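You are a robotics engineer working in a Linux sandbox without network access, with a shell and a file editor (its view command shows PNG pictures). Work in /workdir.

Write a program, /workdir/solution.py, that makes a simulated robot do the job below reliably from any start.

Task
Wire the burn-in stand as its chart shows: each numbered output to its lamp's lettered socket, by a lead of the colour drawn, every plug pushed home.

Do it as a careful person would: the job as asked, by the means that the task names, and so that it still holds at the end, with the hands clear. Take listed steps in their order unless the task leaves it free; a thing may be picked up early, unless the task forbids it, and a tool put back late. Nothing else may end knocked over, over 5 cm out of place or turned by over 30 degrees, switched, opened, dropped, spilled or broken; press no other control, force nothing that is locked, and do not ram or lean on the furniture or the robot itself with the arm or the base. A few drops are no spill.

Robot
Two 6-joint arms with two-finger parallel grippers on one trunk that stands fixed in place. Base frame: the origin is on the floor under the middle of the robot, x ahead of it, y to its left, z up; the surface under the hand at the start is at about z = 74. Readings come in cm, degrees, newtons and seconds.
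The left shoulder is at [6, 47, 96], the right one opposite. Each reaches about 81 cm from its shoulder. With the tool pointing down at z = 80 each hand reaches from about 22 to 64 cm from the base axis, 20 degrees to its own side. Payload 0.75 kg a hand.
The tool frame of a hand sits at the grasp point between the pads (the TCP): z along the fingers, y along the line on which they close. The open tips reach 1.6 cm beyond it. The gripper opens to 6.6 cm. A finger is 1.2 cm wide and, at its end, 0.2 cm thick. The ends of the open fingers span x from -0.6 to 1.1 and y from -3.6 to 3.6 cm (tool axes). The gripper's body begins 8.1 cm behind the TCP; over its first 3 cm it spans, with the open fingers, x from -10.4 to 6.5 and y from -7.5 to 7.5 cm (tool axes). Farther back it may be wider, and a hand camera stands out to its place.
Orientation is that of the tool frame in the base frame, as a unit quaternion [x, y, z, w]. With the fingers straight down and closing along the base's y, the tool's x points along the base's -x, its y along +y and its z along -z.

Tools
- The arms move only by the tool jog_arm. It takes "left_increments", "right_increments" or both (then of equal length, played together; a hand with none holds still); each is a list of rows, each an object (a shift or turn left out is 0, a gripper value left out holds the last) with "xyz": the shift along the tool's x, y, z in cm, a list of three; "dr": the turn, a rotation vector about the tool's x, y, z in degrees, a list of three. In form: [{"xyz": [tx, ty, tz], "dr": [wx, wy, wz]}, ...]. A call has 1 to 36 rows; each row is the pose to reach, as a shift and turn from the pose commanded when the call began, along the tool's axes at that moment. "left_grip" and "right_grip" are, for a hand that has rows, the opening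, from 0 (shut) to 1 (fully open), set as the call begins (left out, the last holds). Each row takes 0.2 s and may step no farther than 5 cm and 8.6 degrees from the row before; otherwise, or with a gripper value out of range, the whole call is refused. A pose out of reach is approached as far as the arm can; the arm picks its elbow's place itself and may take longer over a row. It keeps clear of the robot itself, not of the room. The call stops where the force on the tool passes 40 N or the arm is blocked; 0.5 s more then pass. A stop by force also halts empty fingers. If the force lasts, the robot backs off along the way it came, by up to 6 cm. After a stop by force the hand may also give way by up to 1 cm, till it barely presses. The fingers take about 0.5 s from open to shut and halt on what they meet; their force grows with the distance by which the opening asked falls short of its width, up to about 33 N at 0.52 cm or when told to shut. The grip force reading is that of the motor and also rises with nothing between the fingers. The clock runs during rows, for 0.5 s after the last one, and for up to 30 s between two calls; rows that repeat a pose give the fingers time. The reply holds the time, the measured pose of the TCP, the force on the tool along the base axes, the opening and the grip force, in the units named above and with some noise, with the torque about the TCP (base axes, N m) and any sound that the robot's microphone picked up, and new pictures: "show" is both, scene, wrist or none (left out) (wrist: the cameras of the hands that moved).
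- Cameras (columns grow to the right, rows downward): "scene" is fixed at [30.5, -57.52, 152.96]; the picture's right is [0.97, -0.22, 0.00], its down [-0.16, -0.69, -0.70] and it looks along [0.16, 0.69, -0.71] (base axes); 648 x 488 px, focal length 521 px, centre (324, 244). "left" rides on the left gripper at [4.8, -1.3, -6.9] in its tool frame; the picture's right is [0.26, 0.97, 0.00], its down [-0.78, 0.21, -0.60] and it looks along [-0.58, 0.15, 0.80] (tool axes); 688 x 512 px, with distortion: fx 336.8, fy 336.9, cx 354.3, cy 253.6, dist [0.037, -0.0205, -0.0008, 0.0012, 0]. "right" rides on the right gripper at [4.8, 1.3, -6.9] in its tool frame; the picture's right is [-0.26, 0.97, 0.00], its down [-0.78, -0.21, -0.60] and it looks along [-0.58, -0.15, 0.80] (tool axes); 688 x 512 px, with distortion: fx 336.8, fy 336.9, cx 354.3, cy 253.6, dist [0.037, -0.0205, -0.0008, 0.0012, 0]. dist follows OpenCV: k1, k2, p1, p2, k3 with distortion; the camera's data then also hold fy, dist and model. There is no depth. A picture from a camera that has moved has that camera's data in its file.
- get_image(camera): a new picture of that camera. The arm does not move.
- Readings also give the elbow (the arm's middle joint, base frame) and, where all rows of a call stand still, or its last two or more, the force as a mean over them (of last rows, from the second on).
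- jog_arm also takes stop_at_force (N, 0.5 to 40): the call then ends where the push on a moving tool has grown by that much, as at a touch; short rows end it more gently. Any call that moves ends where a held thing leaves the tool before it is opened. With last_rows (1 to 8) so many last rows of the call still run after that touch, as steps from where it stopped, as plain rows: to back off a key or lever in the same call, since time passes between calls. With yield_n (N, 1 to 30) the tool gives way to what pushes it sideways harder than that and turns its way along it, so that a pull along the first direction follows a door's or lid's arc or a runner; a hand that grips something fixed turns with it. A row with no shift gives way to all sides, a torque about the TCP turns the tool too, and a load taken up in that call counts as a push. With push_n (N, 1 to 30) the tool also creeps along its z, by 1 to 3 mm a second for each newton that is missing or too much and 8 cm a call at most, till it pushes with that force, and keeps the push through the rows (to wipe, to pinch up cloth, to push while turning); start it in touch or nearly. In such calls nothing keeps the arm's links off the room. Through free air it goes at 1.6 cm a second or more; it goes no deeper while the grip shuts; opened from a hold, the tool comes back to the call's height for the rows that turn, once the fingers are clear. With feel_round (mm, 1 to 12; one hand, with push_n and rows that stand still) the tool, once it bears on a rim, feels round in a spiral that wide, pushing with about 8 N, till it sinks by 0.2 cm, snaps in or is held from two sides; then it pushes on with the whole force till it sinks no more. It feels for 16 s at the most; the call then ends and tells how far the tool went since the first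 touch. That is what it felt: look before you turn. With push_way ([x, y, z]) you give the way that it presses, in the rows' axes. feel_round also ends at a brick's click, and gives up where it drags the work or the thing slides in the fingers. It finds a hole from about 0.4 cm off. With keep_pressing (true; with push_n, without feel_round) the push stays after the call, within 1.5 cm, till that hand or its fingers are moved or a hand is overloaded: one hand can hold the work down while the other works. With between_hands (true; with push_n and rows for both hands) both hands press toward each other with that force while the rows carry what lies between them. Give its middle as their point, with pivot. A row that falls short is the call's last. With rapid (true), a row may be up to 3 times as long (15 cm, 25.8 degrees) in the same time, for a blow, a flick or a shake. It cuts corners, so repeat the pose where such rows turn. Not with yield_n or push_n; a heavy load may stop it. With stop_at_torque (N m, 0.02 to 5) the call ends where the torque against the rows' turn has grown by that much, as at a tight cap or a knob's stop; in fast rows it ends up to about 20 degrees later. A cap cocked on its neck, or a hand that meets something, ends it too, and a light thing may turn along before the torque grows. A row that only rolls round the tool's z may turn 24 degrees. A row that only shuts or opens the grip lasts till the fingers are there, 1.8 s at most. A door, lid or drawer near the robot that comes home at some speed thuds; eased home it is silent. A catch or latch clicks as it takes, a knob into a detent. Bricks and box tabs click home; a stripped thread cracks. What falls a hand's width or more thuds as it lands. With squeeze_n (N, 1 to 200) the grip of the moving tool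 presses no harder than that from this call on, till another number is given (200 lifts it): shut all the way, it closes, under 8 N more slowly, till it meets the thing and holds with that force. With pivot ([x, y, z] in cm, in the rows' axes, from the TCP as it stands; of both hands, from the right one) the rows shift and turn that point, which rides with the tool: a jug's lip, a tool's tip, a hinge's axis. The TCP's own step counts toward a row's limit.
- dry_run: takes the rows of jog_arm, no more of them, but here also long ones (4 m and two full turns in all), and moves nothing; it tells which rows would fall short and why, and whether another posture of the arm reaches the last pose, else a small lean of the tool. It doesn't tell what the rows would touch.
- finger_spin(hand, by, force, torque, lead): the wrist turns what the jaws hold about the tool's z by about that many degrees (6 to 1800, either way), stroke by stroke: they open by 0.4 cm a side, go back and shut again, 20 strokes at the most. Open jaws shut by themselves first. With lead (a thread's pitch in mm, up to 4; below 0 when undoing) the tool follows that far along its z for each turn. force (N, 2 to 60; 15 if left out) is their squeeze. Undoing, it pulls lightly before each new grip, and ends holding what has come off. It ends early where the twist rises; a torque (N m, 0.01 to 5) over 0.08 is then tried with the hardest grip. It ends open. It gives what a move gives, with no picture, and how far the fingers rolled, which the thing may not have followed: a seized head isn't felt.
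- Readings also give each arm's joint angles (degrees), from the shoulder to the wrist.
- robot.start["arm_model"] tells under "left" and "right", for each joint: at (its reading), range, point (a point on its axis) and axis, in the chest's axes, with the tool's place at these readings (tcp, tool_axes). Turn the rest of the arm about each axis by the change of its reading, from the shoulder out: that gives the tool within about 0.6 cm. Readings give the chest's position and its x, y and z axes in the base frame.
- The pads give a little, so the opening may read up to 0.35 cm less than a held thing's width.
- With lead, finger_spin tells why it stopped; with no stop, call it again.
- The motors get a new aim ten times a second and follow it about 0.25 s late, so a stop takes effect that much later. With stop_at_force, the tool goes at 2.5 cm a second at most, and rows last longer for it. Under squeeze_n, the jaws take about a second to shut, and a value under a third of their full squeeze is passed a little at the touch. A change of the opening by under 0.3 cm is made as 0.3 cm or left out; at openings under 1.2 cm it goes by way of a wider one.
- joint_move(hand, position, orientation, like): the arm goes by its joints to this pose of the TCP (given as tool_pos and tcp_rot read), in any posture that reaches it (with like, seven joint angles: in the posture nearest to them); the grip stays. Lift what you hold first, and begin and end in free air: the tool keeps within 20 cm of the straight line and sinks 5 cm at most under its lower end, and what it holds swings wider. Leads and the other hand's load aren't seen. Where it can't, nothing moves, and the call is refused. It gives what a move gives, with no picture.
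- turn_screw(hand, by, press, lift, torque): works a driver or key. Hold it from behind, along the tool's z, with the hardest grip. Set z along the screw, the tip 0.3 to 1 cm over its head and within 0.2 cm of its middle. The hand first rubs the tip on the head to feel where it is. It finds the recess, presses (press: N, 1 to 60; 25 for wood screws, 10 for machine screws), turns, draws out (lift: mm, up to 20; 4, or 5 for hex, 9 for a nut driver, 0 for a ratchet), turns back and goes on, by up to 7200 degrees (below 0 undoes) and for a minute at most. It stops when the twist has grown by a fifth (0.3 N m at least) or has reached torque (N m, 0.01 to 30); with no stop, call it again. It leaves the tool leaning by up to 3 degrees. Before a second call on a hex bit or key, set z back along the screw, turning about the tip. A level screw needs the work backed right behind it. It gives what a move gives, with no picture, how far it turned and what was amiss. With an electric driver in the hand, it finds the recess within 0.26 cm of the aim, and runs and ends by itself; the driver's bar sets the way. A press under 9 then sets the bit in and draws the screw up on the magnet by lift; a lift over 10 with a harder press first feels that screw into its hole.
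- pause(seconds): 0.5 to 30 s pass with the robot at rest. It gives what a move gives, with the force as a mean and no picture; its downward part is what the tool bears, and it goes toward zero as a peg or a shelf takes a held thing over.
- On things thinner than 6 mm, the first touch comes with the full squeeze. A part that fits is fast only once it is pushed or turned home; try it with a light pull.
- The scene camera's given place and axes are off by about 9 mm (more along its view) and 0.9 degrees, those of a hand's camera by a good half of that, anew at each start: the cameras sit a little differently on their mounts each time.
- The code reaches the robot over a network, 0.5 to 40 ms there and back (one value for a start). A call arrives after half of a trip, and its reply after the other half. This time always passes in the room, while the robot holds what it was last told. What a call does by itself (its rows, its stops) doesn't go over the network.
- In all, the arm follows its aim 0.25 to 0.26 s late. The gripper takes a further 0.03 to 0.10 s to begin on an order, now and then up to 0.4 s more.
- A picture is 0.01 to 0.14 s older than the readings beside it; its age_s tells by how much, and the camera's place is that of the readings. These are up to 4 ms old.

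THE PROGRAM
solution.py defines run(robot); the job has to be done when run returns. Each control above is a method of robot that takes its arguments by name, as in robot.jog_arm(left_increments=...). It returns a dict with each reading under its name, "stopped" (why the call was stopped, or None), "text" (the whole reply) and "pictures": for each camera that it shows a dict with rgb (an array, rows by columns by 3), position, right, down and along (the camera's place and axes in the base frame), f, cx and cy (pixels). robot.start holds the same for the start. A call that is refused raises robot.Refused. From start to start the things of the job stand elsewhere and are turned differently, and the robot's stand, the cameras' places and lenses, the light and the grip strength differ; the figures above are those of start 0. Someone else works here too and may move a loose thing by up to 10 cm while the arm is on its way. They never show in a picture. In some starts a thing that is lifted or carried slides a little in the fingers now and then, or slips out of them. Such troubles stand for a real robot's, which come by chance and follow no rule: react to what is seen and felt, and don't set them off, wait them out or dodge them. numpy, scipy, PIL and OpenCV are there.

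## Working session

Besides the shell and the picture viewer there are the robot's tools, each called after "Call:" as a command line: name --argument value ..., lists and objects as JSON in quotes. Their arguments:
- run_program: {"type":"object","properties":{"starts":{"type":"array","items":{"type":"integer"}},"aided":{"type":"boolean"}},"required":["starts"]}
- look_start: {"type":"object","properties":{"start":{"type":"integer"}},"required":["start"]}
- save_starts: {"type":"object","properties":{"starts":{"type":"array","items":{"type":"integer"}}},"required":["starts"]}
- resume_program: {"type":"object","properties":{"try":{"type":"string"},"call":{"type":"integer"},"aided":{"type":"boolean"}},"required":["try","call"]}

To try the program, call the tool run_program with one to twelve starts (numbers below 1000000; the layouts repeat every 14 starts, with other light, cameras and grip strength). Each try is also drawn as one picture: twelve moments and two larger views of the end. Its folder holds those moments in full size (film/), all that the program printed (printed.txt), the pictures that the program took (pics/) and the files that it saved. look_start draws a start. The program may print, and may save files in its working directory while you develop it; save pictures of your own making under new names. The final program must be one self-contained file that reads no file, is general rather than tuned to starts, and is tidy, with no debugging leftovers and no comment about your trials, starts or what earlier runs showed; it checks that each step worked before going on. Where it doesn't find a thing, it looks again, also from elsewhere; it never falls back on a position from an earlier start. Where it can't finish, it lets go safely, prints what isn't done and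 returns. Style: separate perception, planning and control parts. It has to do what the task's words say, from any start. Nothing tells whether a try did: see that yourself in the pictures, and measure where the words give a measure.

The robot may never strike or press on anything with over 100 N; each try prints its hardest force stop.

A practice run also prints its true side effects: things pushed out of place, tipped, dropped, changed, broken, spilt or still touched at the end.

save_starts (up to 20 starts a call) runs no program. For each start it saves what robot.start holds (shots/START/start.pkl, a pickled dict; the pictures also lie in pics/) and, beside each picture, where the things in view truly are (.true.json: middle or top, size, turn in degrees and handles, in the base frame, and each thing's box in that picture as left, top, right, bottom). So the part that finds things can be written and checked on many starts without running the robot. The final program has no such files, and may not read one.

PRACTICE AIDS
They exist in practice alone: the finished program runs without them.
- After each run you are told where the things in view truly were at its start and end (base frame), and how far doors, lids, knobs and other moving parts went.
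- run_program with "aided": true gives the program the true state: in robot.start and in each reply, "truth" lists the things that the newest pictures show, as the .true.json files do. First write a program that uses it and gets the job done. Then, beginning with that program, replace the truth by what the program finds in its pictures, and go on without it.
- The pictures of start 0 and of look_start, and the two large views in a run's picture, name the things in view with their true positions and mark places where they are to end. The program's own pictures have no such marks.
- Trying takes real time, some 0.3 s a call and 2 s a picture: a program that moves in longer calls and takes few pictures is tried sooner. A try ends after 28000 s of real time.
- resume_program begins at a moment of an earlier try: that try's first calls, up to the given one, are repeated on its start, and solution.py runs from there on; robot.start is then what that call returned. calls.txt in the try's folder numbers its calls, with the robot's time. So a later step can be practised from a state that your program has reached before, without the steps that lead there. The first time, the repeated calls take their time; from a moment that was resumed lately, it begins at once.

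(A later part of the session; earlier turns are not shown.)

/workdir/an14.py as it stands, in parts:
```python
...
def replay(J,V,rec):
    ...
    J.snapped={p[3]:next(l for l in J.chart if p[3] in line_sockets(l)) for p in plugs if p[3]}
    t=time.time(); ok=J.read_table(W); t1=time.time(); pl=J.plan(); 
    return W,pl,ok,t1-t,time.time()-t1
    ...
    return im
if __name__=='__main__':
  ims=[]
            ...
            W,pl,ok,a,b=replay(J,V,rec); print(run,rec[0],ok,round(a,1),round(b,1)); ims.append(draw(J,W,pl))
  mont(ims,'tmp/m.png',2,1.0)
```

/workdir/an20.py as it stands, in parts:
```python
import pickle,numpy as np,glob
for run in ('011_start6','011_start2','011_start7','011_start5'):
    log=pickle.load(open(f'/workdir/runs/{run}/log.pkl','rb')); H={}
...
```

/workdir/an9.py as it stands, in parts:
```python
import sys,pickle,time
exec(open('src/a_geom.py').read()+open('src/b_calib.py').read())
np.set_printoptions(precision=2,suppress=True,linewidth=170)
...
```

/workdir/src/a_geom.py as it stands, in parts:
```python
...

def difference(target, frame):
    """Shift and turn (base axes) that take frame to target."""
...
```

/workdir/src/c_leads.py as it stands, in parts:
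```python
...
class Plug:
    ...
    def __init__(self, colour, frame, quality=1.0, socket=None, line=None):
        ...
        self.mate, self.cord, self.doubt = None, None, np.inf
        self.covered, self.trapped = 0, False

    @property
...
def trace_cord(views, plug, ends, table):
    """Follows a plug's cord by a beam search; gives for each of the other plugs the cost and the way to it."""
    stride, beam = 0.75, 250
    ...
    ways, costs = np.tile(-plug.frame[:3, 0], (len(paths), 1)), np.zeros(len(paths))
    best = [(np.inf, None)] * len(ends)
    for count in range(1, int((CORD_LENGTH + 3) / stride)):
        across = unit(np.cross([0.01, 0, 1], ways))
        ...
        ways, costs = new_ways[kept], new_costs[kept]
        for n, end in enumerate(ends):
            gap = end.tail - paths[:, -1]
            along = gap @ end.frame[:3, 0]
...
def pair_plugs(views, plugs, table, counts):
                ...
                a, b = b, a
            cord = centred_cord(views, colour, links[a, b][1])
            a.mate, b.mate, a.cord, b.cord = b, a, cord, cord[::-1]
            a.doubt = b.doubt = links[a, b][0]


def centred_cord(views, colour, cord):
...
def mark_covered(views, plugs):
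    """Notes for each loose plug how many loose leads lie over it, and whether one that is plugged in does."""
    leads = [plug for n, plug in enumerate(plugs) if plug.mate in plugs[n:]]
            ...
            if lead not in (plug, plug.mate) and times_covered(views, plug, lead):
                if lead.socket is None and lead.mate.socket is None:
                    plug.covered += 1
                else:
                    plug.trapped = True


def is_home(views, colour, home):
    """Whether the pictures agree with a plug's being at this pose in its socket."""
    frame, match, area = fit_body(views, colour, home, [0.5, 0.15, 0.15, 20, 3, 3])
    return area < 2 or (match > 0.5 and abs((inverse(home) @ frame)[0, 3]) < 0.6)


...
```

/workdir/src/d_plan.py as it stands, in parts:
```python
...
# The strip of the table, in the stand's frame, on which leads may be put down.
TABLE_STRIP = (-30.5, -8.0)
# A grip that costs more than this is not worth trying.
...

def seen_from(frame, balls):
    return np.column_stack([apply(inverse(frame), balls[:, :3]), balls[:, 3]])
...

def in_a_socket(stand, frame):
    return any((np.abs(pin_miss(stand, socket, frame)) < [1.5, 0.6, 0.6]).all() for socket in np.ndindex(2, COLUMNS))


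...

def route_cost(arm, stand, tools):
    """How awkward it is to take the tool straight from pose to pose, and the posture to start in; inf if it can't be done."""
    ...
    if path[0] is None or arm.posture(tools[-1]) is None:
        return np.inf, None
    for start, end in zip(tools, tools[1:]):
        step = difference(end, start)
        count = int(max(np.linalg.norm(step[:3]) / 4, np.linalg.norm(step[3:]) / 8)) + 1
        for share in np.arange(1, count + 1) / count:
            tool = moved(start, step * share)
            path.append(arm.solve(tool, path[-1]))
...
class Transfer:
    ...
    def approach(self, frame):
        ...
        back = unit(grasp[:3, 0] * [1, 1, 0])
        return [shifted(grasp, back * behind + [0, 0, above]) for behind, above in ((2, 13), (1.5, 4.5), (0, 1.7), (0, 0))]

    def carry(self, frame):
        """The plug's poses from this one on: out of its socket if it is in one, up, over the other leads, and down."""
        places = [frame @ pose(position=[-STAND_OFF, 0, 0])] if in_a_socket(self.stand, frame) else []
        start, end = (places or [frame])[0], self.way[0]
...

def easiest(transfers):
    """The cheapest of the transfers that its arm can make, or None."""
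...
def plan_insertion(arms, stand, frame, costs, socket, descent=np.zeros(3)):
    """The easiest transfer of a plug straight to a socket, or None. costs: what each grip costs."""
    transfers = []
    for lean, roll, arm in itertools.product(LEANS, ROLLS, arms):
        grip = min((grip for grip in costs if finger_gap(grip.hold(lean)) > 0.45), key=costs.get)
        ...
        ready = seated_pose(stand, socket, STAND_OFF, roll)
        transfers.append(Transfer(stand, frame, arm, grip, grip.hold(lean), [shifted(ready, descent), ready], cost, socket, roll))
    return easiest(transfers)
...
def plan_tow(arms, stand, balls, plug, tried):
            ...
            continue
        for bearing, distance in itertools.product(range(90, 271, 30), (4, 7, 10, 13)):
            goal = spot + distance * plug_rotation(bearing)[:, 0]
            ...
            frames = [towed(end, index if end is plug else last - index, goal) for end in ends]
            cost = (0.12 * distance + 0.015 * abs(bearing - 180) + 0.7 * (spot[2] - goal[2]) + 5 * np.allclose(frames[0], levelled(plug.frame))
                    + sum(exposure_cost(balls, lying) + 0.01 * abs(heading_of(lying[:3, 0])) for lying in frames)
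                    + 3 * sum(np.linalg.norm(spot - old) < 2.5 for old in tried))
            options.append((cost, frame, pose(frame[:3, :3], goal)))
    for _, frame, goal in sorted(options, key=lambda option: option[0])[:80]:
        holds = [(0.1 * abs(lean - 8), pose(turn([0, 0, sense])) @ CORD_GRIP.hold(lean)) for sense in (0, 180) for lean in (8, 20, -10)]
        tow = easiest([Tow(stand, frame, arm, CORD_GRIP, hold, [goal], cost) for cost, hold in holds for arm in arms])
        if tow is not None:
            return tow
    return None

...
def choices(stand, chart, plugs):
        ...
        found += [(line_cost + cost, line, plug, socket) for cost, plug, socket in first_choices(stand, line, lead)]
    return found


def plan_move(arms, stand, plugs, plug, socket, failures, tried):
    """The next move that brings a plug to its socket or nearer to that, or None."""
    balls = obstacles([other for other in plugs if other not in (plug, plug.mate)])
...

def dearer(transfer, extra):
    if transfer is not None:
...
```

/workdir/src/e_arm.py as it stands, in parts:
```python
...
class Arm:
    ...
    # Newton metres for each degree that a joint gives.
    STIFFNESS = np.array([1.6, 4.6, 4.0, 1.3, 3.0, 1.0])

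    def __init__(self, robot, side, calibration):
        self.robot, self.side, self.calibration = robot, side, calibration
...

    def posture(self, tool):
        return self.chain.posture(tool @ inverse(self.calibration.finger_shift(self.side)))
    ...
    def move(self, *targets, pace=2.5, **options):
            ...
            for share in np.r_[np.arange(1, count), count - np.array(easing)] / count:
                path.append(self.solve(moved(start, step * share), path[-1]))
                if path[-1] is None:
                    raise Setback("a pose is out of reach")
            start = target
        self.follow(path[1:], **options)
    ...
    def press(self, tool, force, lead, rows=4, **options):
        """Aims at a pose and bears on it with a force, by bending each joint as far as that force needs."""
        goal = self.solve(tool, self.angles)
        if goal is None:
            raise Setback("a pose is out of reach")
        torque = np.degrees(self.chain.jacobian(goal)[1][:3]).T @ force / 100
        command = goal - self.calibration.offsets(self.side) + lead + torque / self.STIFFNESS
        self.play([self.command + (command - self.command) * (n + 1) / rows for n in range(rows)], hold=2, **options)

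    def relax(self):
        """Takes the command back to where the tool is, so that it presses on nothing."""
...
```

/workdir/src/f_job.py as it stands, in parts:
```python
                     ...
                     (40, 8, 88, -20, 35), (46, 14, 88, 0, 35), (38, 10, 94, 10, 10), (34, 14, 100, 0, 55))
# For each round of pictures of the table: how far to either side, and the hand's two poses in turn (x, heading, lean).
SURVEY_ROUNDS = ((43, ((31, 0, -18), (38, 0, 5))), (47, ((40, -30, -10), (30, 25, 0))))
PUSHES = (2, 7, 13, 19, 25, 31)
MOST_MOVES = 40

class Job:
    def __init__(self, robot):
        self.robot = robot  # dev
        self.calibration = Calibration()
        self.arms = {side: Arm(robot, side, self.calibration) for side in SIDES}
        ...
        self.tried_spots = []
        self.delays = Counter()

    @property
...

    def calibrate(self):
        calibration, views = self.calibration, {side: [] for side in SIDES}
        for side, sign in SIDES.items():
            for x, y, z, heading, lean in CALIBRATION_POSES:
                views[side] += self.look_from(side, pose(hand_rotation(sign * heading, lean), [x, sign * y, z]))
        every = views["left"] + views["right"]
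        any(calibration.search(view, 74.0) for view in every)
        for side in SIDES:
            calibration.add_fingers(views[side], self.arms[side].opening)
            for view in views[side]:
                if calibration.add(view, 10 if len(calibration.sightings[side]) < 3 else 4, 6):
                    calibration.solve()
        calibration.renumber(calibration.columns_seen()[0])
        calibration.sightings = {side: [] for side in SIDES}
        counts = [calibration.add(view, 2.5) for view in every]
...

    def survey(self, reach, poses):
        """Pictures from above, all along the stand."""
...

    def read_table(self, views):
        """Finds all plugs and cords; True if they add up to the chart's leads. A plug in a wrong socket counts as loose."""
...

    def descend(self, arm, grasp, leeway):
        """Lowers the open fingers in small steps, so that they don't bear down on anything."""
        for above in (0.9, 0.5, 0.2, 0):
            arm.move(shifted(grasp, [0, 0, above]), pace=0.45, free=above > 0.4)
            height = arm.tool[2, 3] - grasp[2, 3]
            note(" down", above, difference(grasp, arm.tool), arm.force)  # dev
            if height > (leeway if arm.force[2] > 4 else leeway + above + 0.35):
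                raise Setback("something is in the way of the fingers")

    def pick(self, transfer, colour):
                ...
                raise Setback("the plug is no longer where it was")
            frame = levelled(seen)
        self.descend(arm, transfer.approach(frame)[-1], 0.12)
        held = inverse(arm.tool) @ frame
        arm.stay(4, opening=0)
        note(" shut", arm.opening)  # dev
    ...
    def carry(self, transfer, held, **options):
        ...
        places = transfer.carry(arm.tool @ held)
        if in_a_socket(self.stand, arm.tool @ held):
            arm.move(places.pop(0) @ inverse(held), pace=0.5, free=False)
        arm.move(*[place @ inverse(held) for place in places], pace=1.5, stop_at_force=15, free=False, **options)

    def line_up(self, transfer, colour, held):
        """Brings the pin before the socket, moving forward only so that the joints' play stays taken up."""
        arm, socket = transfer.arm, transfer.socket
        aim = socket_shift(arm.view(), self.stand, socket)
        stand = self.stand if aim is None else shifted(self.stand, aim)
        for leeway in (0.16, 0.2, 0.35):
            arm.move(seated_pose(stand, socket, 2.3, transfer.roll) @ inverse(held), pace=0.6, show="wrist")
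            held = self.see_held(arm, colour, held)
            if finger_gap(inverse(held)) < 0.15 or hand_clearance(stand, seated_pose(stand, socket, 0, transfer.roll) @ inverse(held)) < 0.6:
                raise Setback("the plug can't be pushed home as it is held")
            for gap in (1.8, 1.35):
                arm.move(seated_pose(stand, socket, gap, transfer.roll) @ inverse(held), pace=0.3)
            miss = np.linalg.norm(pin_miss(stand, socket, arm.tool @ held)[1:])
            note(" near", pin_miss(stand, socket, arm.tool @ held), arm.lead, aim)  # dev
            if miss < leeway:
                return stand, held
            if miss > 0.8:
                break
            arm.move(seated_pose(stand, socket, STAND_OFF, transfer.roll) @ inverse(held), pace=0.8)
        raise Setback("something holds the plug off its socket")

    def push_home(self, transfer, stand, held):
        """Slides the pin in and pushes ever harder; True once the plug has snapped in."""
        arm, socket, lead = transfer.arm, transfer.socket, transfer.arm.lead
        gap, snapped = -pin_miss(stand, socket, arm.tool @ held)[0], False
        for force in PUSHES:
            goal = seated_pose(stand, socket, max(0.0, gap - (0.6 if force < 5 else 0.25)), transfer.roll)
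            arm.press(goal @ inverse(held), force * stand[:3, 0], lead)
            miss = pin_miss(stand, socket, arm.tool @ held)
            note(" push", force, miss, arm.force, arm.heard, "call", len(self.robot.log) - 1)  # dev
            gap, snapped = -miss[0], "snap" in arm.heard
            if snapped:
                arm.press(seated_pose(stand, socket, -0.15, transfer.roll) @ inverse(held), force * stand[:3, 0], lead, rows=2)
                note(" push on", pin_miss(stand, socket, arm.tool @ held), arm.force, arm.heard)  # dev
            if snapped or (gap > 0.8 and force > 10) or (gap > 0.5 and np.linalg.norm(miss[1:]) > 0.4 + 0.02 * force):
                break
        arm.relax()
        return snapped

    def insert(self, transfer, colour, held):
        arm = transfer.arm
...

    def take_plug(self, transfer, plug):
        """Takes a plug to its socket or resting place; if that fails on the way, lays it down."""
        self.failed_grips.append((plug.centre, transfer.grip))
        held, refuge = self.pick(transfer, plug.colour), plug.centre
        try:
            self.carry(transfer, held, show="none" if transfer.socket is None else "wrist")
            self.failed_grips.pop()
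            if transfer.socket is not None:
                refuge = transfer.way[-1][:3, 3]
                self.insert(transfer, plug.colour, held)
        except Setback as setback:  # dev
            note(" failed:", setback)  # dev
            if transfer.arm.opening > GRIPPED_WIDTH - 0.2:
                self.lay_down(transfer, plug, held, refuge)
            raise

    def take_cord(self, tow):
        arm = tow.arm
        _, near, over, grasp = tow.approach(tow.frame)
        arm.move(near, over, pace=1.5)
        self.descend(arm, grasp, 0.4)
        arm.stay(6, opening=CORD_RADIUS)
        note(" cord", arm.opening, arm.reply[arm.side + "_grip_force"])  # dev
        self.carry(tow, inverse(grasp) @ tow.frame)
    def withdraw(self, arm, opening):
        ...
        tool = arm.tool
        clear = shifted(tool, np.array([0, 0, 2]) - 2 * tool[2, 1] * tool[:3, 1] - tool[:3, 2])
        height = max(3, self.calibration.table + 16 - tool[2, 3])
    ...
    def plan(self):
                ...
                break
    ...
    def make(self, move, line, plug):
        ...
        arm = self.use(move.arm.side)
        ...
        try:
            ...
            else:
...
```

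```bash
cd /workdir && python3 - <<'EOF'
def sub(p,*pairs):
    s=open(p).read()
    for a,b in pairs:
        assert s.count(a)==1,(p,a,s.count(a))
        s=s.replace(a,b)
    open(p,'w').write(s)

sub('src/a_geom.py',
('''def difference(target, frame):''','''def lifted(tool, height):
    """A tool's pose, raised in the plane between its fingers."""
    return shifted(tool, height * (np.array([0, 0, 1]) - tool[2, 1] * tool[:3, 1]))


def difference(target, frame):'''))

sub('src/c_leads.py',
('''        self.covered, self.trapped = 0, False
''','''        self.covered, self.trapped, self.proud = 0, False, False
'''),
('''    """Follows a plug's cord by a beam search; gives for each of the other plugs the cost and the way to it."""''',
 '''    """Follows a plug's cord by a beam search. Gives the cost and the way to each of the ends, and lastly to wherever it leads."""'''),
('''    best = [(np.inf, None)] * len(ends)
''','''    best = [(np.inf, None)] * (len(ends) + 1)
'''),
('''        for n, end in enumerate(ends):
            gap = end.tail''','''        if count * stride < CORD_LENGTH:
            best[-1] = costs[0], paths[0]
        for n, end in enumerate(ends):
            gap = end.tail'''),
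('''            cord = centred_cord(views, colour, links[a, b][1])
            a.mate, b.mate, a.cord, b.cord = b, a, cord, cord[::-1]
            a.doubt = b.doubt = links[a, b][0]

''','''            join(views, a, b, *links[a, b])


def join(views, plug, mate, doubt, cord):
    cord = centred_cord(views, plug.colour, cord)
    plug.mate, plug.cord, plug.doubt = mate, cord, doubt
    mate.mate, mate.cord, mate.doubt = plug, cord[::-1], doubt


def hidden_mates(views, plugs, table, counts):
    """Where plugs are missing, presumes one at the far end of each cord that has no mate."""
    mates = []
    for colour, count in enumerate(counts):
        group = [plug for plug in plugs if plug.colour == colour]
        for plug in [plug for plug in group if plug.mate is None and len(group) < count]:
            doubt, cord = trace_cord(views, plug, [], table)[-1]
            rotation = plug_rotation(heading_of(cord[-1] - cord[-3]))
            mates.append(Plug(colour, pose(rotation, cord[-1] - BOOT_END * rotation[:, 0]), quality=0.0))
            join(views, plug, mates[-1], doubt + 2 * SURE, cord)
    return mates

'''),
('''    """Notes for each loose plug how many loose leads lie over it, and whether one that is plugged in does."""''',
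 '''    """Notes for each loose plug how many loose leads lie over it, and whether it lies within the loop of a wired one that does."""'''),
('''                if lead.socket is None and lead.mate.socket is None:
                    plug.covered += 1
                else:
                    plug.trapped = True
''','''                if lead.socket is None or lead.mate.socket is None:
                    plug.covered += 1
                elif cv2.pointPolygonTest(lead_line(lead)[:, :2].astype(np.float32), plug.centre[:2].tolist(), False) > 0:
                    plug.trapped = True
'''),
('''def is_home(views, colour, home):
    """Whether the pictures agree with a plug's being at this pose in its socket."""
    frame, match, area = fit_body(views, colour, home, [0.5, 0.15, 0.15, 20, 3, 3])
    return area < 2 or (match > 0.5 and abs((inverse(home) @ frame)[0, 3]) < 0.6)
''','''def standing_out(views, colour, home):
    """How far a plug seems to stand out from this pose in its socket: 0 if it is hidden, inf if it isn't there."""
    frame, match, area = fit_body(views, colour, home, [0.5, 0.15, 0.15, 20, 3, 3])
    if area < 2:
        return 0.0
    return -(inverse(home) @ frame)[0, 3] if match > 0.5 else np.inf
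'''))

sub('src/d_plan.py',
('''TABLE_STRIP = (-30.5, -8.0)''','''TABLE_STRIP = (-22.5, -8.0)
# Limits that keep an arm off the robot's trunk: least x of the fingers and of the hand, and most bend of the elbow.
TRUNK_LIMITS = (27.5, 18.5, 146.0)'''),
('''def seen_from(frame, balls):''','''def stand_balls(stand):
    """Balls that line the front and the ends of the stand."""
    inside = STAND_HALF_WIDTH - 0.5
    rim = [(0.5, y) for y in np.linspace(-inside, inside, 60)] + [(x, y) for x in np.arange(1.5, 9) for y in (-inside, inside)]
    points = apply(stand, [(x, y, z) for x, y in rim for z in (-1.5, STAND_PROFILE[0][1] - 0.5)])
    return np.column_stack([points, np.full(len(points), 0.5)])


def seen_from(frame, balls):'''),
('''def in_a_socket(stand, frame):
    return any((np.abs(pin_miss(stand, socket, frame)) < [1.5, 0.6, 0.6]).all() for socket in np.ndindex(2, COLUMNS))
''','''def socket_at(stand, frame):
    """The socket that a plug with this frame is in, or None."""
    return next((socket for socket in np.ndindex(2, COLUMNS) if (np.abs(pin_miss(stand, socket, frame)) < [1.5, 0.6, 0.6]).all()), None)
'''),
('''def route_cost(arm, stand, tools):''','''def trunk_cost(tool, angles):
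    """Grows where the hand or the folded arm comes too near the robot's trunk."""
    fingers, hand, elbow = TRUNK_LIMITS
    return 1.5 * max(0, fingers - tool[0, 3], hand - apply(tool, HAND_POINTS)[:, 0].min(), 0.2 * (angles[2] - elbow))


def route_cost(arm, stand, tools):'''),
('''        return np.inf, None
    for start, end in zip(tools, tools[1:]):''','''        return np.inf, None
    cramp = trunk_cost(tools[0], path[0])
    for start, end in zip(tools, tools[1:]):'''),
('''                return np.inf, None
    path = np.array(path)
    return 0.15 * max(0, 14 - path[:, 4].min()) + 0.2 * max(0, 16 - path[-1, 4]) + 0.08 * max(0, 40 - path[:, 2].min()), path[0]
''','''                return np.inf, None
            cramp = max(cramp, trunk_cost(tool, path[-1]))
    path = np.array(path)
    stretch = 0.15 * max(0, 14 - path[:, 4].min()) + 0.2 * max(0, 16 - path[-1, 4]) + 0.08 * max(0, 40 - path[:, 2].min())
    return cramp + stretch, path[0]
'''),
('''        return [shifted(grasp, back * behind + [0, 0, above]) for behind''','''        return [shifted(lifted(grasp, above), back * behind) for behind'''),
('''        places = [frame @ pose(position=[-STAND_OFF, 0, 0])] if in_a_socket(self.stand, frame) else []''',
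 '''        places = [frame @ pose(position=[-STAND_OFF, 0, 0])] if socket_at(self.stand, frame) else []'''),
('''def easiest(transfers):''','''class Push(Transfer):
    """A way to push home a plug that is in its socket already."""

    def carry(self, frame):
        return []


def easiest(transfers):'''),
('''    transfers = []
    for lean, roll, arm in itertools.product(LEANS, ROLLS, arms):''','''    transfers, present = [], socket_at(stand, frame)
    kind = Push if present == socket else Transfer
    for lean, roll, arm in itertools.product(LEANS, ROLLS, arms):'''),
('''        transfers.append(Transfer(stand, frame, arm, grip, grip.hold(lean), [shifted(ready, descent), ready], cost, socket, roll))''',
 '''        start = frame if present is None else pose(ready[:3, :3], frame[:3, 3])
        transfers.append(kind(stand, start, arm, grip, grip.hold(lean), [shifted(ready, descent), ready], cost, socket, roll))'''),
('''        for bearing, distance in itertools.product(range(90, 271, 30), (4, 7, 10, 13)):''','''        for bearing, distance in itertools.product(range(0, 360, 30), (4, 7, 10, 13)):'''),
('''            cost = (0.12 * distance + 0.015 * abs(bearing - 180) + 0.7 * (spot[2] - goal[2]) + 5 * np.allclose(frames[0], levelled(plug.frame))
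                    + sum(exposure_cost(balls, lying) + 0.01 * abs(heading_of(lying[:3, 0])) for lying in frames)
                    + 3 * sum(np.linalg.norm(spot - old) < 2.5 for old in tried))
''','''            swept = crowding(balls, pose(plug_rotation(bearing), goal), [-distance, -1.8, 0], [1.5, 1.8, CARRY_HEIGHT])
            cost = (0.12 * distance + 0.015 * abs(bearing - 180) + 0.7 * (spot[2] - goal[2]) + min(1.5 * swept, 7 + 0.1 * swept)
                    + 5 * np.allclose(frames[0], levelled(plug.frame)) + 3 * sum(np.linalg.norm(spot - old) < 2.5 for old in tried)
                    + sum(exposure_cost(balls, lying) + 0.01 * abs(heading_of(lying[:3, 0])) for lying in frames)
                    + 3 * (len(frames) == 2 and np.linalg.norm((frames[0] - frames[1])[:3, 3]) < 3.5))
'''),
('''        if tow is not None:
            return tow
''','''        if tow is not None and tow.cost < 2.5:
            return tow
'''),
('''    return found


def plan_move(arms, stand, plugs, plug, socket, failures, tried):''','''    return found + [(40, plug.line, plug, plug.socket) for plug in paired if plug.proud]


def plan_move(arms, stand, plugs, plug, socket, failures, tried, tows):'''))

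s=open('src/d_plan.py').read()
a=s.index('''    """The next move that brings a plug'''); b=s.index("def dearer(")
s=s[:a]+'''    """The next move that brings a plug to its socket or nearer to that, or None. tows: how often its lead has been towed."""
    balls, lying = obstacles([other for other in plugs if other not in (plug, plug.mate)]), socket_at(stand, plug.frame) is None
    costs = grip_costs(np.vstack([balls, stand_balls(stand)]) if lying else balls, plug, failures)
    move = plan_insertion(arms, stand, levelled(plug.frame), costs, socket, descent_shift(balls, stand, socket))
    if not isinstance(move, Push) and (move is None or move.cost > min(costs.values()) + 3.5):
        move = dearer(plan_relocation(arms, stand, balls, plug, costs, socket, tried), 3) or move
    if not lying:
        return move
    hindered = min(costs.values()) > HINDERED or plug.quality == 0
    risk, tow_cost = max(12 * hindered, 8 * plug.trapped, 6 * plug.mate.trapped), 5 + 1.5 * tows
    move = dearer(move, risk)
    if move is None or (risk > 0 and tow_cost < move.cost):
        end = plug.mate if plug.mate.trapped and not (hindered or plug.trapped) else plug
        return dearer(plan_tow(arms, stand, balls, end, tried), tow_cost) or move
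    return move


'''+s[b:]
open('src/d_plan.py','w').write(s)

sub('src/e_arm.py',
('''    STIFFNESS = np.array([1.6, 4.6, 4.0, 1.3, 3.0, 1.0])
''','''    STIFFNESS = np.array([1.6, 4.6, 4.0, 1.3, 3.0, 1.0])
    MOST_SHOULDER_TORQUE = 10.0
'''),
('''        """Aims at a pose and bears on it with a force, by bending each joint as far as that force needs."""
        goal = self.solve(tool, self.angles)
        if goal is None:
            raise Setback("a pose is out of reach")
        torque = np.degrees(self.chain.jacobian(goal)[1][:3]).T @ force / 100
''','''        """Aims at a pose and bears on it with a force, by bending each joint as far as that force needs.

        What would bend the soft first joint too far is made up for by a force sideways.
        """
        goal = self.reach(tool, self.angles)
        levers = np.degrees(self.chain.jacobian(goal)[1][:3]).T / 100
        torque = levers @ force
        torque += levers[:, 1] / levers[0, 1] * (np.clip(torque[0], -self.MOST_SHOULDER_TORQUE, self.MOST_SHOULDER_TORQUE) - torque[0])
'''),
('''                path.append(self.solve(moved(start, step * share), path[-1]))
                if path[-1] is None:
                    raise Setback("a pose is out of reach")
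''','''                path.append(self.reach(moved(start, step * share), path[-1]))
'''),
('''    def posture(self, tool):''','''    def reach(self, tool, seed):
        angles = self.solve(tool, seed)
        if angles is None:
            raise Setback("a pose is out of reach")
        return angles

    def posture(self, tool):'''),
('''    def relax(self):''','''    def nudge(self, tool):
        """Adds to the command what the tool still lacks of a pose, as against a steady pull."""
        self.play([self.command + self.reach(tool, self.angles) - self.angles])

    def relax(self):'''))
EOF
python3 - <<'EOF'
exec(open('/workdir/lib.py').read())
log,ch,V,C=loadcal('011_start0')
class Rb: start=log[0][2]
A={s:Arm(Rb,s,C) for s in SIDES}
for x,h,l in ((40,-30,-10),(38,-25,-10),(37,-20,-10),(36,-30,-5),(30,25,0),(31,0,-18),(38,0,5)):
    print((x,h,l),[y for y in range(0,60,2) if A['left'].posture(pose(hand_rotation(h,l),[x,y,95])) is None], [y for y in range(0,60,2) if A['right'].posture(pose(hand_rotation(-h,l),[x,-y,95])) is None])
EOF
```

```text
(40, -30, -10) [0, 2, 4] [0, 2, 4]
(38, -25, -10) [0, 2] [0, 2]
(37, -20, -10) [0] [0]
(36, -30, -5) [] []
(30, 25, 0) [] []
(31, 0, -18) [] []
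(38, 0, 5) [] []
```

```bash
cd /workdir && python3 - <<'EOF'
def sub(p,*pairs):
    s=open(p).read()
    for a,b in pairs:
        assert s.count(a)==1,(p,a,s.count(a))
        s=s.replace(a,b)
    open(p,'w').write(s)
def between(p,a,b,new):
    s=open(p).read(); i=s.index(a); j=s.index(b,i) if b else len(s)
    open(p,'w').write(s[:i]+new+s[j:])
P='src/f_job.py'
sub(P,
('''((40, -30, -10), (30, 25, 0))''','''((36, -30, -5), (30, 25, 0))'''),
('''# For each round of pictures of the table''','''CALIBRATION_SHIFTS = ((0, 0, 0), (-3, 6, 3), (-2, -5, 5))
# For each round of pictures of the table'''),
('''PUSHES = (2, 7, 13, 19, 25, 31)
MOST_MOVES = 40''','''PUSHES = (2, 7, 13, 19, 25, 31, 37)
# A plug that has backed out of its socket by this much is pushed home again.
BACKED_OUT = 0.14
MOST_MOVES = 60'''),
('''        self.robot = robot  # dev
''','''        self.robot = robot  # dev
'''),
('''        self.delays = Counter()
''','''        self.seated_gaps = {}
        self.delays, self.tows, self.pushes = Counter(), Counter(), Counter()
'''))
between(P,"    def calibrate(self):","    def survey(self",'''    def calibrate(self):
        """Finds the stand, the arms' offsets and the chart, with more pictures from other places if need be."""
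        views = []
        for shift in CALIBRATION_SHIFTS:
            for (side, sign), (x, y, z, heading, lean) in itertools.product(SIDES.items(), CALIBRATION_POSES):
                views += self.look_from(side, pose(hand_rotation(sign * heading, lean), np.add([x, y, z], shift) * [1, sign, 1]))
            if self.calibration.fit(views):
                self.chart = read_chart(views, self.stand)
                note("calibrated", self.calibration.place, round(self.calibration.fit_rms, 2), [self.calibration.seen[c] for c in range(8)], "".join("%d%d%d " % l for l in self.chart or ()))  # dev
                keep("cal", (self.calibration.place, self.calibration.errors))  # dev
            if self.chart is not None:
                break

''')
between(P,"    def read_table(self","    def descend(",'''    def read_table(self, views, gaps):
        """Finds all plugs and cords; True if they add up to the chart's leads. A plug in a wrong socket counts as loose."""
        table, (x, y) = self.calibration.table, self.stand[:2, 3]
        counts = [2 * sum(line[2] == colour for line in self.chart) for colour in range(len(COLOURS))]
        seated = [Plug(line[2], seated_pose(self.stand, socket), socket=socket, line=line)
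                  for socket, line in self.snapped.items() if gaps[socket] < 0.6]
        for plug in seated:
            first_gap = self.seated_gaps.setdefault(plug.socket, gaps[plug.socket])
            plug.proud = gaps[plug.socket] > first_gap + BACKED_OUT and self.pushes[plug.socket] < 3
        self.plugs = seated + find_plugs(views, [x - 35, y - 56, table], [x + 6, y + 56], seated)
        pair_plugs(views, self.plugs, table, counts)
        self.plugs += hidden_mates(views, self.plugs, table, counts)
        for plug in reversed(seated):
            if is_miswired(plug, seated):
                note("MISWIRED", plug.socket, plug.mate.socket)  # dev
                del self.snapped[plug.socket]
                plug.socket, plug.line, plug.proud = None, None, False
                break
        mark_covered(views, self.plugs)
        keep("survey", (len(self.robot.log), len(views), [(p.colour, p.frame, p.quality, p.socket, p.cord, p.doubt) for p in self.plugs]))  # dev
        note("survey", len(self.robot.log), len(views), "seated", len(seated), "of", len(self.snapped), "loose", "".join(f" {COLOURS[p.colour][0]}{p.centre[1]:.0f}{'T' * p.trapped}{'c' * p.covered}{'V' * (p.quality == 0)}{'?%.0f' % p.doubt if p.doubt > SURE else ''}" for p in sorted(self.plugs[len(seated):], key=lambda p: -p.centre[1])), [(p.socket, round(min(p.doubt, 999))) for p in seated if p.doubt > SURE], [("proud", p.socket, round(gaps[p.socket] - self.seated_gaps[p.socket], 2)) for p in seated if p.proud], "t", self.robot.log[-1][2]["time"])  # dev
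        return len(seated) == len(self.snapped) and len(self.plugs) == sum(counts) and all(plug.doubt < 2 * SURE for plug in self.plugs)

    def see(self):
        """Looks at the table, and again from elsewhere if that leaves doubt."""
        views = self.survey(*SURVEY_ROUNDS[0])
        gaps = {socket: standing_out(views, line[2], seated_pose(self.stand, socket)) for socket, line in self.snapped.items()}
        if not self.read_table(views, gaps):
            self.read_table(views + self.survey(*SURVEY_ROUNDS[1]), gaps)

''')
sub(P,
('''            arm.move(shifted(grasp, [0, 0, above]), pace=0.45, free=above > 0.4)
            height = arm.tool[2, 3] - grasp[2, 3]
''','''            arm.move(lifted(grasp, above), pace=0.45, free=above > 0.4)
            height, touching = arm.tool[2, 3] - grasp[2, 3], arm.force[2] > 4
'''),
('''            if height > (leeway if arm.force[2] > 4 else leeway + above + 0.35):
                raise Setback("something is in the way of the fingers")
''','''            if height > (leeway if touching else leeway + above + 0.35):
                raise Setback("something is in the way of the fingers")
            if touching:
                break
'''),
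('''            frame = levelled(seen)
''','''            frame = levelled(seen) @ inverse(levelled(frame)) @ frame
'''),
('''        if in_a_socket(self.stand, arm.tool @ held):''','''        if socket_at(self.stand, arm.tool @ held):'''),
('stop_at_force=15','stop_at_force=12'),
('''        arm.stay(6, opening=CORD_RADIUS)''','''        arm.stay(4, opening=0)'''),
('''        clear = shifted(tool, np.array([0, 0, 2]) - 2 * tool[2, 1] * tool[:3, 1] - tool[:3, 2])''','''        clear = shifted(lifted(tool, 2), -tool[:3, 2])'''),
('''socket, self.failed_grips, self.tried_spots)''','''socket, self.failed_grips, self.tried_spots, self.tows[line])'''))
between(P,"    def line_up(self","    def insert(self",'''    def line_up(self, transfer, colour, held):
        """Brings the pin before the socket, moving forward only so that the joints' play stays taken up."""
        arm, socket = transfer.arm, transfer.socket
        aim = socket_shift(arm.view(), self.stand, socket)
        stand = self.stand if aim is None else shifted(self.stand, aim)

        def before(gap):
            return seated_pose(stand, socket, gap, transfer.roll) @ inverse(held)

        def miss():
            return np.linalg.norm(pin_miss(stand, socket, arm.tool @ held)[1:])

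        for leeway, nudges in ((0.16, 0), (0.2, 0), (0.25, 4)):
            arm.move(before(2.3), pace=0.6, show="wrist")
            held = self.see_held(arm, colour, held)
            if finger_gap(inverse(held)) < 0.15 or hand_clearance(stand, before(0)) < 0.6:
                raise Setback("the plug can't be pushed home as it is held")
            for gap in (1.8, 1.35):
                arm.move(before(gap), pace=0.3)
            note(" near", pin_miss(stand, socket, arm.tool @ held), arm.lead, aim)  # dev
            for _ in range(nudges):
                if miss() > leeway:
                    arm.nudge(before(1.35))
                    note(" nudged", pin_miss(stand, socket, arm.tool @ held), arm.lead, arm.force)  # dev
            if miss() < leeway:
                return stand, held
            if miss() > 1.3:
                break
            arm.move(before(STAND_OFF), pace=0.8)
        raise Setback("something holds the plug off its socket")

    def push_home(self, transfer, stand, held):
        """Slides the pin in and pushes ever harder; True once the plug has snapped in."""
        arm, socket, lead = transfer.arm, transfer.socket, transfer.arm.lead
        gap, snapped = -pin_miss(stand, socket, arm.tool @ held)[0], False
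        with suppress(Setback):
            for force in PUSHES:
                goal = seated_pose(stand, socket, max(0.0, gap - (0.6 if force < 5 else 0.25)), transfer.roll)
                arm.press(goal @ inverse(held), force * stand[:3, 0], lead)
                miss = pin_miss(stand, socket, arm.tool @ held)
                note(" push", force, miss, arm.force, arm.heard, "call", len(self.robot.log) - 1)  # dev
                gap, snapped = -miss[0], "snap" in arm.heard
                if snapped:
                    arm.press(seated_pose(stand, socket, -0.15, transfer.roll) @ inverse(held), force * stand[:3, 0], lead, rows=2)
                    note(" push on", pin_miss(stand, socket, arm.tool @ held), arm.force, arm.heard)  # dev
                if snapped or (gap > 0.8 and force > 10) or (gap > 0.5 and np.linalg.norm(miss[1:]) > 0.4 + 0.02 * force):
                    break
        snapped = snapped or "snap" in arm.heard
        with suppress(Setback):
            arm.relax()
        return snapped

''')
between(P,"    def take_plug(self","    def take_cord(self",'''    def take_plug(self, transfer, plug):
        """Takes a plug to its socket or resting place; if that fails on the way, lays it down."""
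        self.failed_grips.append((plug.centre, transfer.grip))
        held, refuge = self.pick(transfer, plug.colour), plug.centre
        try:
            self.carry(transfer, held, show="none" if transfer.socket is None else "wrist")
            self.failed_grips.pop()
            if transfer.socket is not None:
                refuge = transfer.way[-1][:3, 3]
                self.insert(transfer, plug.colour, held)
        except Setback:
            note(" failed:", __import__("sys").exception())  # dev
            if transfer.arm.opening > GRIPPED_WIDTH - 0.2:
                self.lay_down(transfer, plug, held, refuge)
            raise

    def push_again(self, push, plug):
        self.pushes[push.socket] += 1
        self.failed_grips.append((plug.centre, push.grip))
        self.push_home(push, self.stand, self.pick(push, plug.colour))
        self.failed_grips.pop()

''')
between(P,"        arm = self.use(move.arm.side)","def run(robot):",'''        arm = self.use(move.arm.side)
        arm.in_step = False
        arm.swing(move.posture, opening=move.grip.opening)
        try:
            if isinstance(move, Tow):
                self.tows[line] += 1
                self.take_cord(move)
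            elif isinstance(move, Push):
                self.push_again(move, plug)
            else:
                self.take_plug(move, plug)
        finally:
            self.withdraw(arm, move.grip.opening)
        if move.socket is None:
            self.tried_spots.append(move.way[-1][:3, 3])
            self.delays[line] += 1
        else:
            for record in (self.snapped, self.seated_gaps):
                record.pop(move.socket, None)
            self.snapped[move.socket] = line
            self.tried_spots.clear()

    def open_lines(self):
        """The lines of the chart that the newest pictures do not show wired, with both plugs home."""
        home = {plug.socket for plug in self.plugs if not plug.proud}
        return [line for line in self.chart if not home.issuperset(line_sockets(line))]

    def wire(self):
        """Looks, plans and moves in turn, till all lines are wired or nothing more can be done."""
        self.see()
        idle = 0
        for _ in range(MOST_MOVES):
            if not self.open_lines() or idle > 2:
                break
            planned = self.plan()
            idle = idle + 1 if planned is None else 0
            if planned is not None:
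                try:
                    self.make(*planned)
                except Setback:
                    note("SETBACK", __import__("sys").exception(), len(self.robot.log))  # dev
                    self.delays[planned[1]] += 3
            self.see()
            self.robot.save()  # dev

    def work(self):
        self.calibrate()
        if self.chart is None:
            print("Not done: the stand and its chart could not be made out, so nothing is wired.")
        else:
            self.wire()
            for output, lamp, colour in self.open_lines():
                print(f"Not done: the {COLOURS[colour]} lead from output {output + 1} to socket {'ABCDEFGH'[lamp]}.")
        for side in SIDES:
            with suppress(Setback):
                self.park(side)


''')
sub(P,('''        arm = tow.arm
        _, near''','''        arm = tow.arm
        self.tried_spots.append(tow.frame[:3, 3])
        _, near'''))
EOF
python3 - <<'EOF'
import re
s=open('/workdir/an14.py').read()
s=s.replace("ok=J.read_table(W)","ok=J.read_table(W,{k:0.0 for k in J.snapped})")
open('/workdir/an14.py','w').write(s)
EOF
cat > an24.py <<'EOF'
exec(open('an14.py').read().split("if __name__")[0])
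ims=[]
for run,calls in (('011_start2',(1177,)),('011_start7',(1105,721,1131)),('011_start3',(722,883))):
    J,V=mkjob(run)
    for rec in kept(run,'survey'):
        if rec[0] in calls:
            W,pl,ok,a,b=replay(J,V,rec); print(run,rec[0],ok,round(a,1),round(b,1)); ims.append(draw(J,W,pl))
mont(ims,'tmp/m.png',2,1.0)
EOF
python3 an24.py 2>&1 | cut -c1-200
```

```text
Traceback (most recent call last):
  File "/workdir/an24.py", line 7, in <module>
    W,pl,ok,a,b=replay(J,V,rec); print(run,rec[0],ok,round(a,1),round(b,1)); ims.append(draw(J,W,pl))
                ~~~~~~^^^^^^^^^
  File "<string>", line 12, in replay
  File "/workdir/src/f_job.py", line 103, in read_table
    note("survey", len(self.robot.log), len(views), "seated", len(seated), "of", len(self.snapped), "loose", "".join(f" {COLOURS[p.colour][0]}{p.centre[1]:.0f}{'T' * p.trapped}{'c' * p.covered}{'V' * 
                                                                                                             ~~~~~~~^^^^^^^^^^^^^^^^^^^^^^^^^^^^^^^^^^^^^^^^^^^^^^^^^^^^^^^^^^^^^^^^^^^^^^^^^^^^^^^^^^^^
  File "/workdir/src/f_job.py", line 103, in <genexpr>
    note("survey", len(self.robot.log), len(views), "seated", len(seated), "of", len(self.snapped), "loose", "".join(f" {COLOURS[p.colour][0]}{p.centre[1]:.0f}{'T' * p.trapped}{'c' * p.covered}{'V' * 
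                                                                                                                                                                                                  ~~~~^~
TypeError: can't multiply sequence by non-int of type 'numpy.bool'
```

```bash
cd /workdir && sed -i "s/'V' \* (p.quality == 0)/'V' * int(p.quality == 0)/" src/f_job.py && python3 an24.py 2>&1 | cut -c1-200
```

```text
survey 1178 27 seated 14 of 14 loose  r41?27 r39V?27 [] [] t 3640.3
 option (5, 4, 0) [34.66 38.58 74.23] 49 (0, 5) cost 7.2 ('Tow', None, 5.0)
011_start2 1177 False 19.2 0.2
survey 1537 27 seated 11 of 11 loose  r45 r40 r24TV?27 r23?27 y-8 [] [] t 4038.0
 option (4, 3, 1) [40.15 -7.64 75.  ] -102 (0, 4) cost -10 ('Transfer', (0, 4), np.float64(1.4))
011_start7 721 False 11.1 0.0
survey 1537 27 seated 13 of 13 loose  r39 r26c?12 r23c?12 [] [] t 4038.0
 option (0, 2, 0) [39.57 39.18 74.95] 93 (0, 0) cost -10.0 ('Transfer', (0, 0), np.float64(16.4))
011_start7 1105 True 10.5 0.1
survey 1537 14 seated 13 of 13 loose  r38 r29 r26 [] [] t 4038.0
 option (0, 2, 0) [39.44 38.07 75.03] 98 (0, 0) cost -10 ('Tow', None, 5.0)
011_start7 1131 True 5.7 0.1
survey 1593 14 seated 10 of 10 loose  r39 r27 r24c r3 y-6c y-11 [] [] t 4354.2
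 option (5, 4, 0) [43.29  2.6  75.02] 44 (1, 4) cost -10 ('Transfer', (1, 4), np.float64(1.1))
 option (0, 2, 0) [37.77 39.13 74.78] 102 (0, 0) cost -10 ('Transfer', (0, 0), np.float64(16.4))
011_start3 722 True 7.4 0.1
survey 1593 27 seated 11 of 11 loose  r27T r24 r2 y-6 y-11 [] [] t 4354.2
 option (5, 4, 0) [42.46  2.44 74.89] 32 (1, 4) cost -10 ('Transfer', (1, 4), np.float64(0.6))
011_start3 883 True 11.3 0.0
```

View /workdir/tmp/m.png

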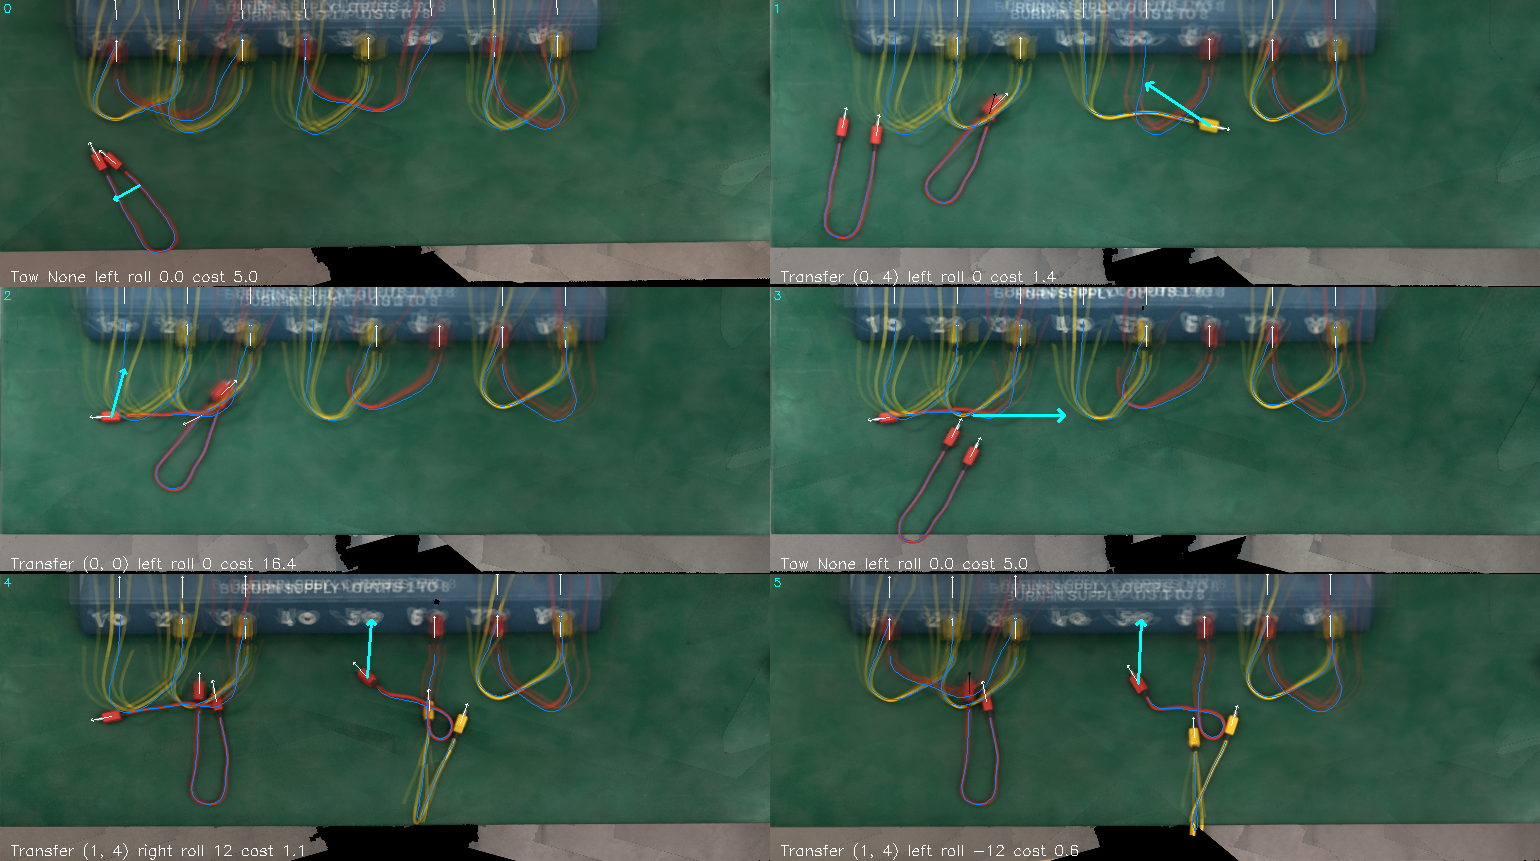

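```bash
cd /workdir && python3 - <<'EOF'
p='src/d_plan.py'; s=open(p).read()
s=s.replace("    for _, frame, goal in sorted(options, key=lambda option: option[0])[:80]:","    for risk, frame, goal in sorted(options, key=lambda option: option[0])[:80]:")
s=s.replace('''            return tow
''','''            note("  tow", round(risk, 1), frame[:3, 3], goal[:3, 3])  # dev
            return dearer(tow, max(0, risk - 3))
''')
open(p,'w').write(s)
EOF
cat > an24.py <<'EOF'
exec(open('an14.py').read().split("if __name__")[0])
ims=[]
_note=note
def note(*a):
    if a[0]!='survey': _note(*a)
for run,calls in eval(sys.argv[1]):
    J,V=mkjob(run)
    for rec in kept(run,'survey'):
        if rec[0] in calls:
            W,pl,ok,a,b=replay(J,V,rec); print(run,rec[0],ok,round(a,1),round(b,1)); ims.append(draw(J,W,pl))
            for v in W: v.__dict__.pop('maps',0)
mont(ims,'tmp/m.png',2,1.0)
EOF
python3 an24.py "(('011_start2',(117,403,493,581)),('011_start7',(576,616,1131)),('011_start3',(475,762,798)))" 2>&1 | cut -c1-200
```

```text
  tow 5.2 [38.47 38.94 76.3 ] [41.97 45.   74.59]
 option (1, 0, 1) [43.13 29.26 74.83] -15 (0, 1) cost -10.0 ('Tow', None, np.float64(7.2))
011_start2 117 False 18.3 0.1
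  tow 12.8 [33.72 29.23 74.59] [29.72 29.23 74.59]
 option (2, 1, 1) [45.91 17.67 74.67] -56 (0, 2) cost 0.3 ('Tow', None, np.float64(14.8))
  tow 12.8 [33.72 29.23 74.59] [29.72 29.23 74.59]
 option (2, 1, 1) [46.71 31.98 74.71] -34 (1, 1) cost 1.3 ('Tow', None, np.float64(14.8))
  tow 11.6 [ 37.32 -22.29  74.59] [ 28.66 -17.29  74.59]
 option (7, 6, 1) [ 43.19 -20.58  74.62] 15 (0, 7) cost 1.8 ('Tow', None, np.float64(13.6))
  tow 11.0 [ 35.78 -18.15  74.59] [ 31.78 -18.15  74.59]
 option (7, 6, 1) [ 41.56 -16.39  74.62] 18 (1, 6) cost 2.8 ('Tow', None, np.float64(13.0))
 option (5, 4, 0) [45.34  8.86 74.69] -12 (0, 5) cost 4.2 ('Transfer', (0, 5), np.float64(1.5))
 option (4, 3, 1) [39.4  -3.51 74.67] 16 (1, 3) cost 4.9 ('Transfer', None, np.float64(3.4))
011_start2 403 False 16.6 1.2
  tow 0.7 [34.58 28.31 74.59] [30.58 28.31 74.59]
 option (2, 1, 1) [39.86 32.89 74.66] 35 (1, 1) cost -10 ('Tow', None, 5.0)
011_start2 493 False 15.3 0.1
  tow 11.6 [ 37.39 -22.24  74.59] [ 28.73 -17.24  74.59]
 option (7, 6, 1) [ 43.18 -20.58  74.61] 15 (0, 7) cost 1.8 ('Tow', None, np.float64(13.6))
  tow 10.9 [ 35.78 -18.15  74.59] [ 31.78 -18.15  74.59]
 option (7, 6, 1) [ 41.55 -16.38  74.63] 18 (1, 6) cost 2.8 ('Tow', None, np.float64(12.9))
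 option (5, 4, 0) [45.36  8.85 74.68] -12 (0, 5) cost 4.2 ('Transfer', (0, 5), np.float64(1.5))
 option (4, 3, 1) [39.4  -3.51 74.68] 16 (1, 3) cost 4.9 ('Transfer', None, np.float64(3.4))
011_start2 581 False 15.2 0.7
  tow 1.1 [36.04 41.05 74.86] [29.04 41.05 74.75]
 option (0, 2, 0) [41.49 39.73 74.87] -14 (1, 2) cost 1.0 ('Tow', None, 6.8)
  tow 2.0 [37.32 -2.97 74.8 ] [28.66 -7.97 74.75]
 option (4, 3, 1) [43.81 -5.56 74.85] -22 (1, 3) cost 1.9 ('Tow', None, 5.0)
011_start7 576 False 9.9 0.5
  tow 0.7 [32.56 40.72 74.81] [28.56 40.72 74.75]
 option (0, 2, 0) [38.75 39.86 74.87] -8 (1, 2) cost 1.0 ('Tow', None, 6.8)
  tow 2.0 [37.35 -2.98 74.76] [28.69 -7.98 74.75]
 option (4, 3, 1) [43.8  -5.56 74.87] -22 (1, 3) cost 1.9 ('Tow', None, 5.0)
011_start7 616 False 9.9 0.5
  tow 17.2 [39.71 26.01 77.1 ] [39.71 13.01 74.75]
 option (0, 2, 0) [39.44 38.07 75.03] 98 (0, 0) cost -10 ('Tow', None, np.float64(19.2))
 option (3, 5, 0) [33.91 26.37 74.86] -27 (1, 5) cost 1.9 ('Transfer', None, np.float64(4.1))
011_start7 1131 True 4.5 0.3
 option (5, 4, 0) [43.29  2.6  75.03] 44 (1, 4) cost -10 ('Transfer', (1, 4), np.float64(1.1))
011_start3 475 True 6.6 0.1
 option (5, 4, 0) [43.27  2.56 74.89] 44 (1, 4) cost -10 ('Transfer', (1, 4), np.float64(1.1))
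 option (0, 2, 0) [37.76 39.12 74.75] 102 (0, 0) cost -10 ('Transfer', (0, 0), np.float64(16.4))
011_start3 762 True 10.1 0.1
 option (5, 4, 0) [43.23  2.54 74.92] 43 (1, 4) cost -10 ('Transfer', (1, 4), np.float64(1.1))
011_start3 798 True 5.9 0.1
```

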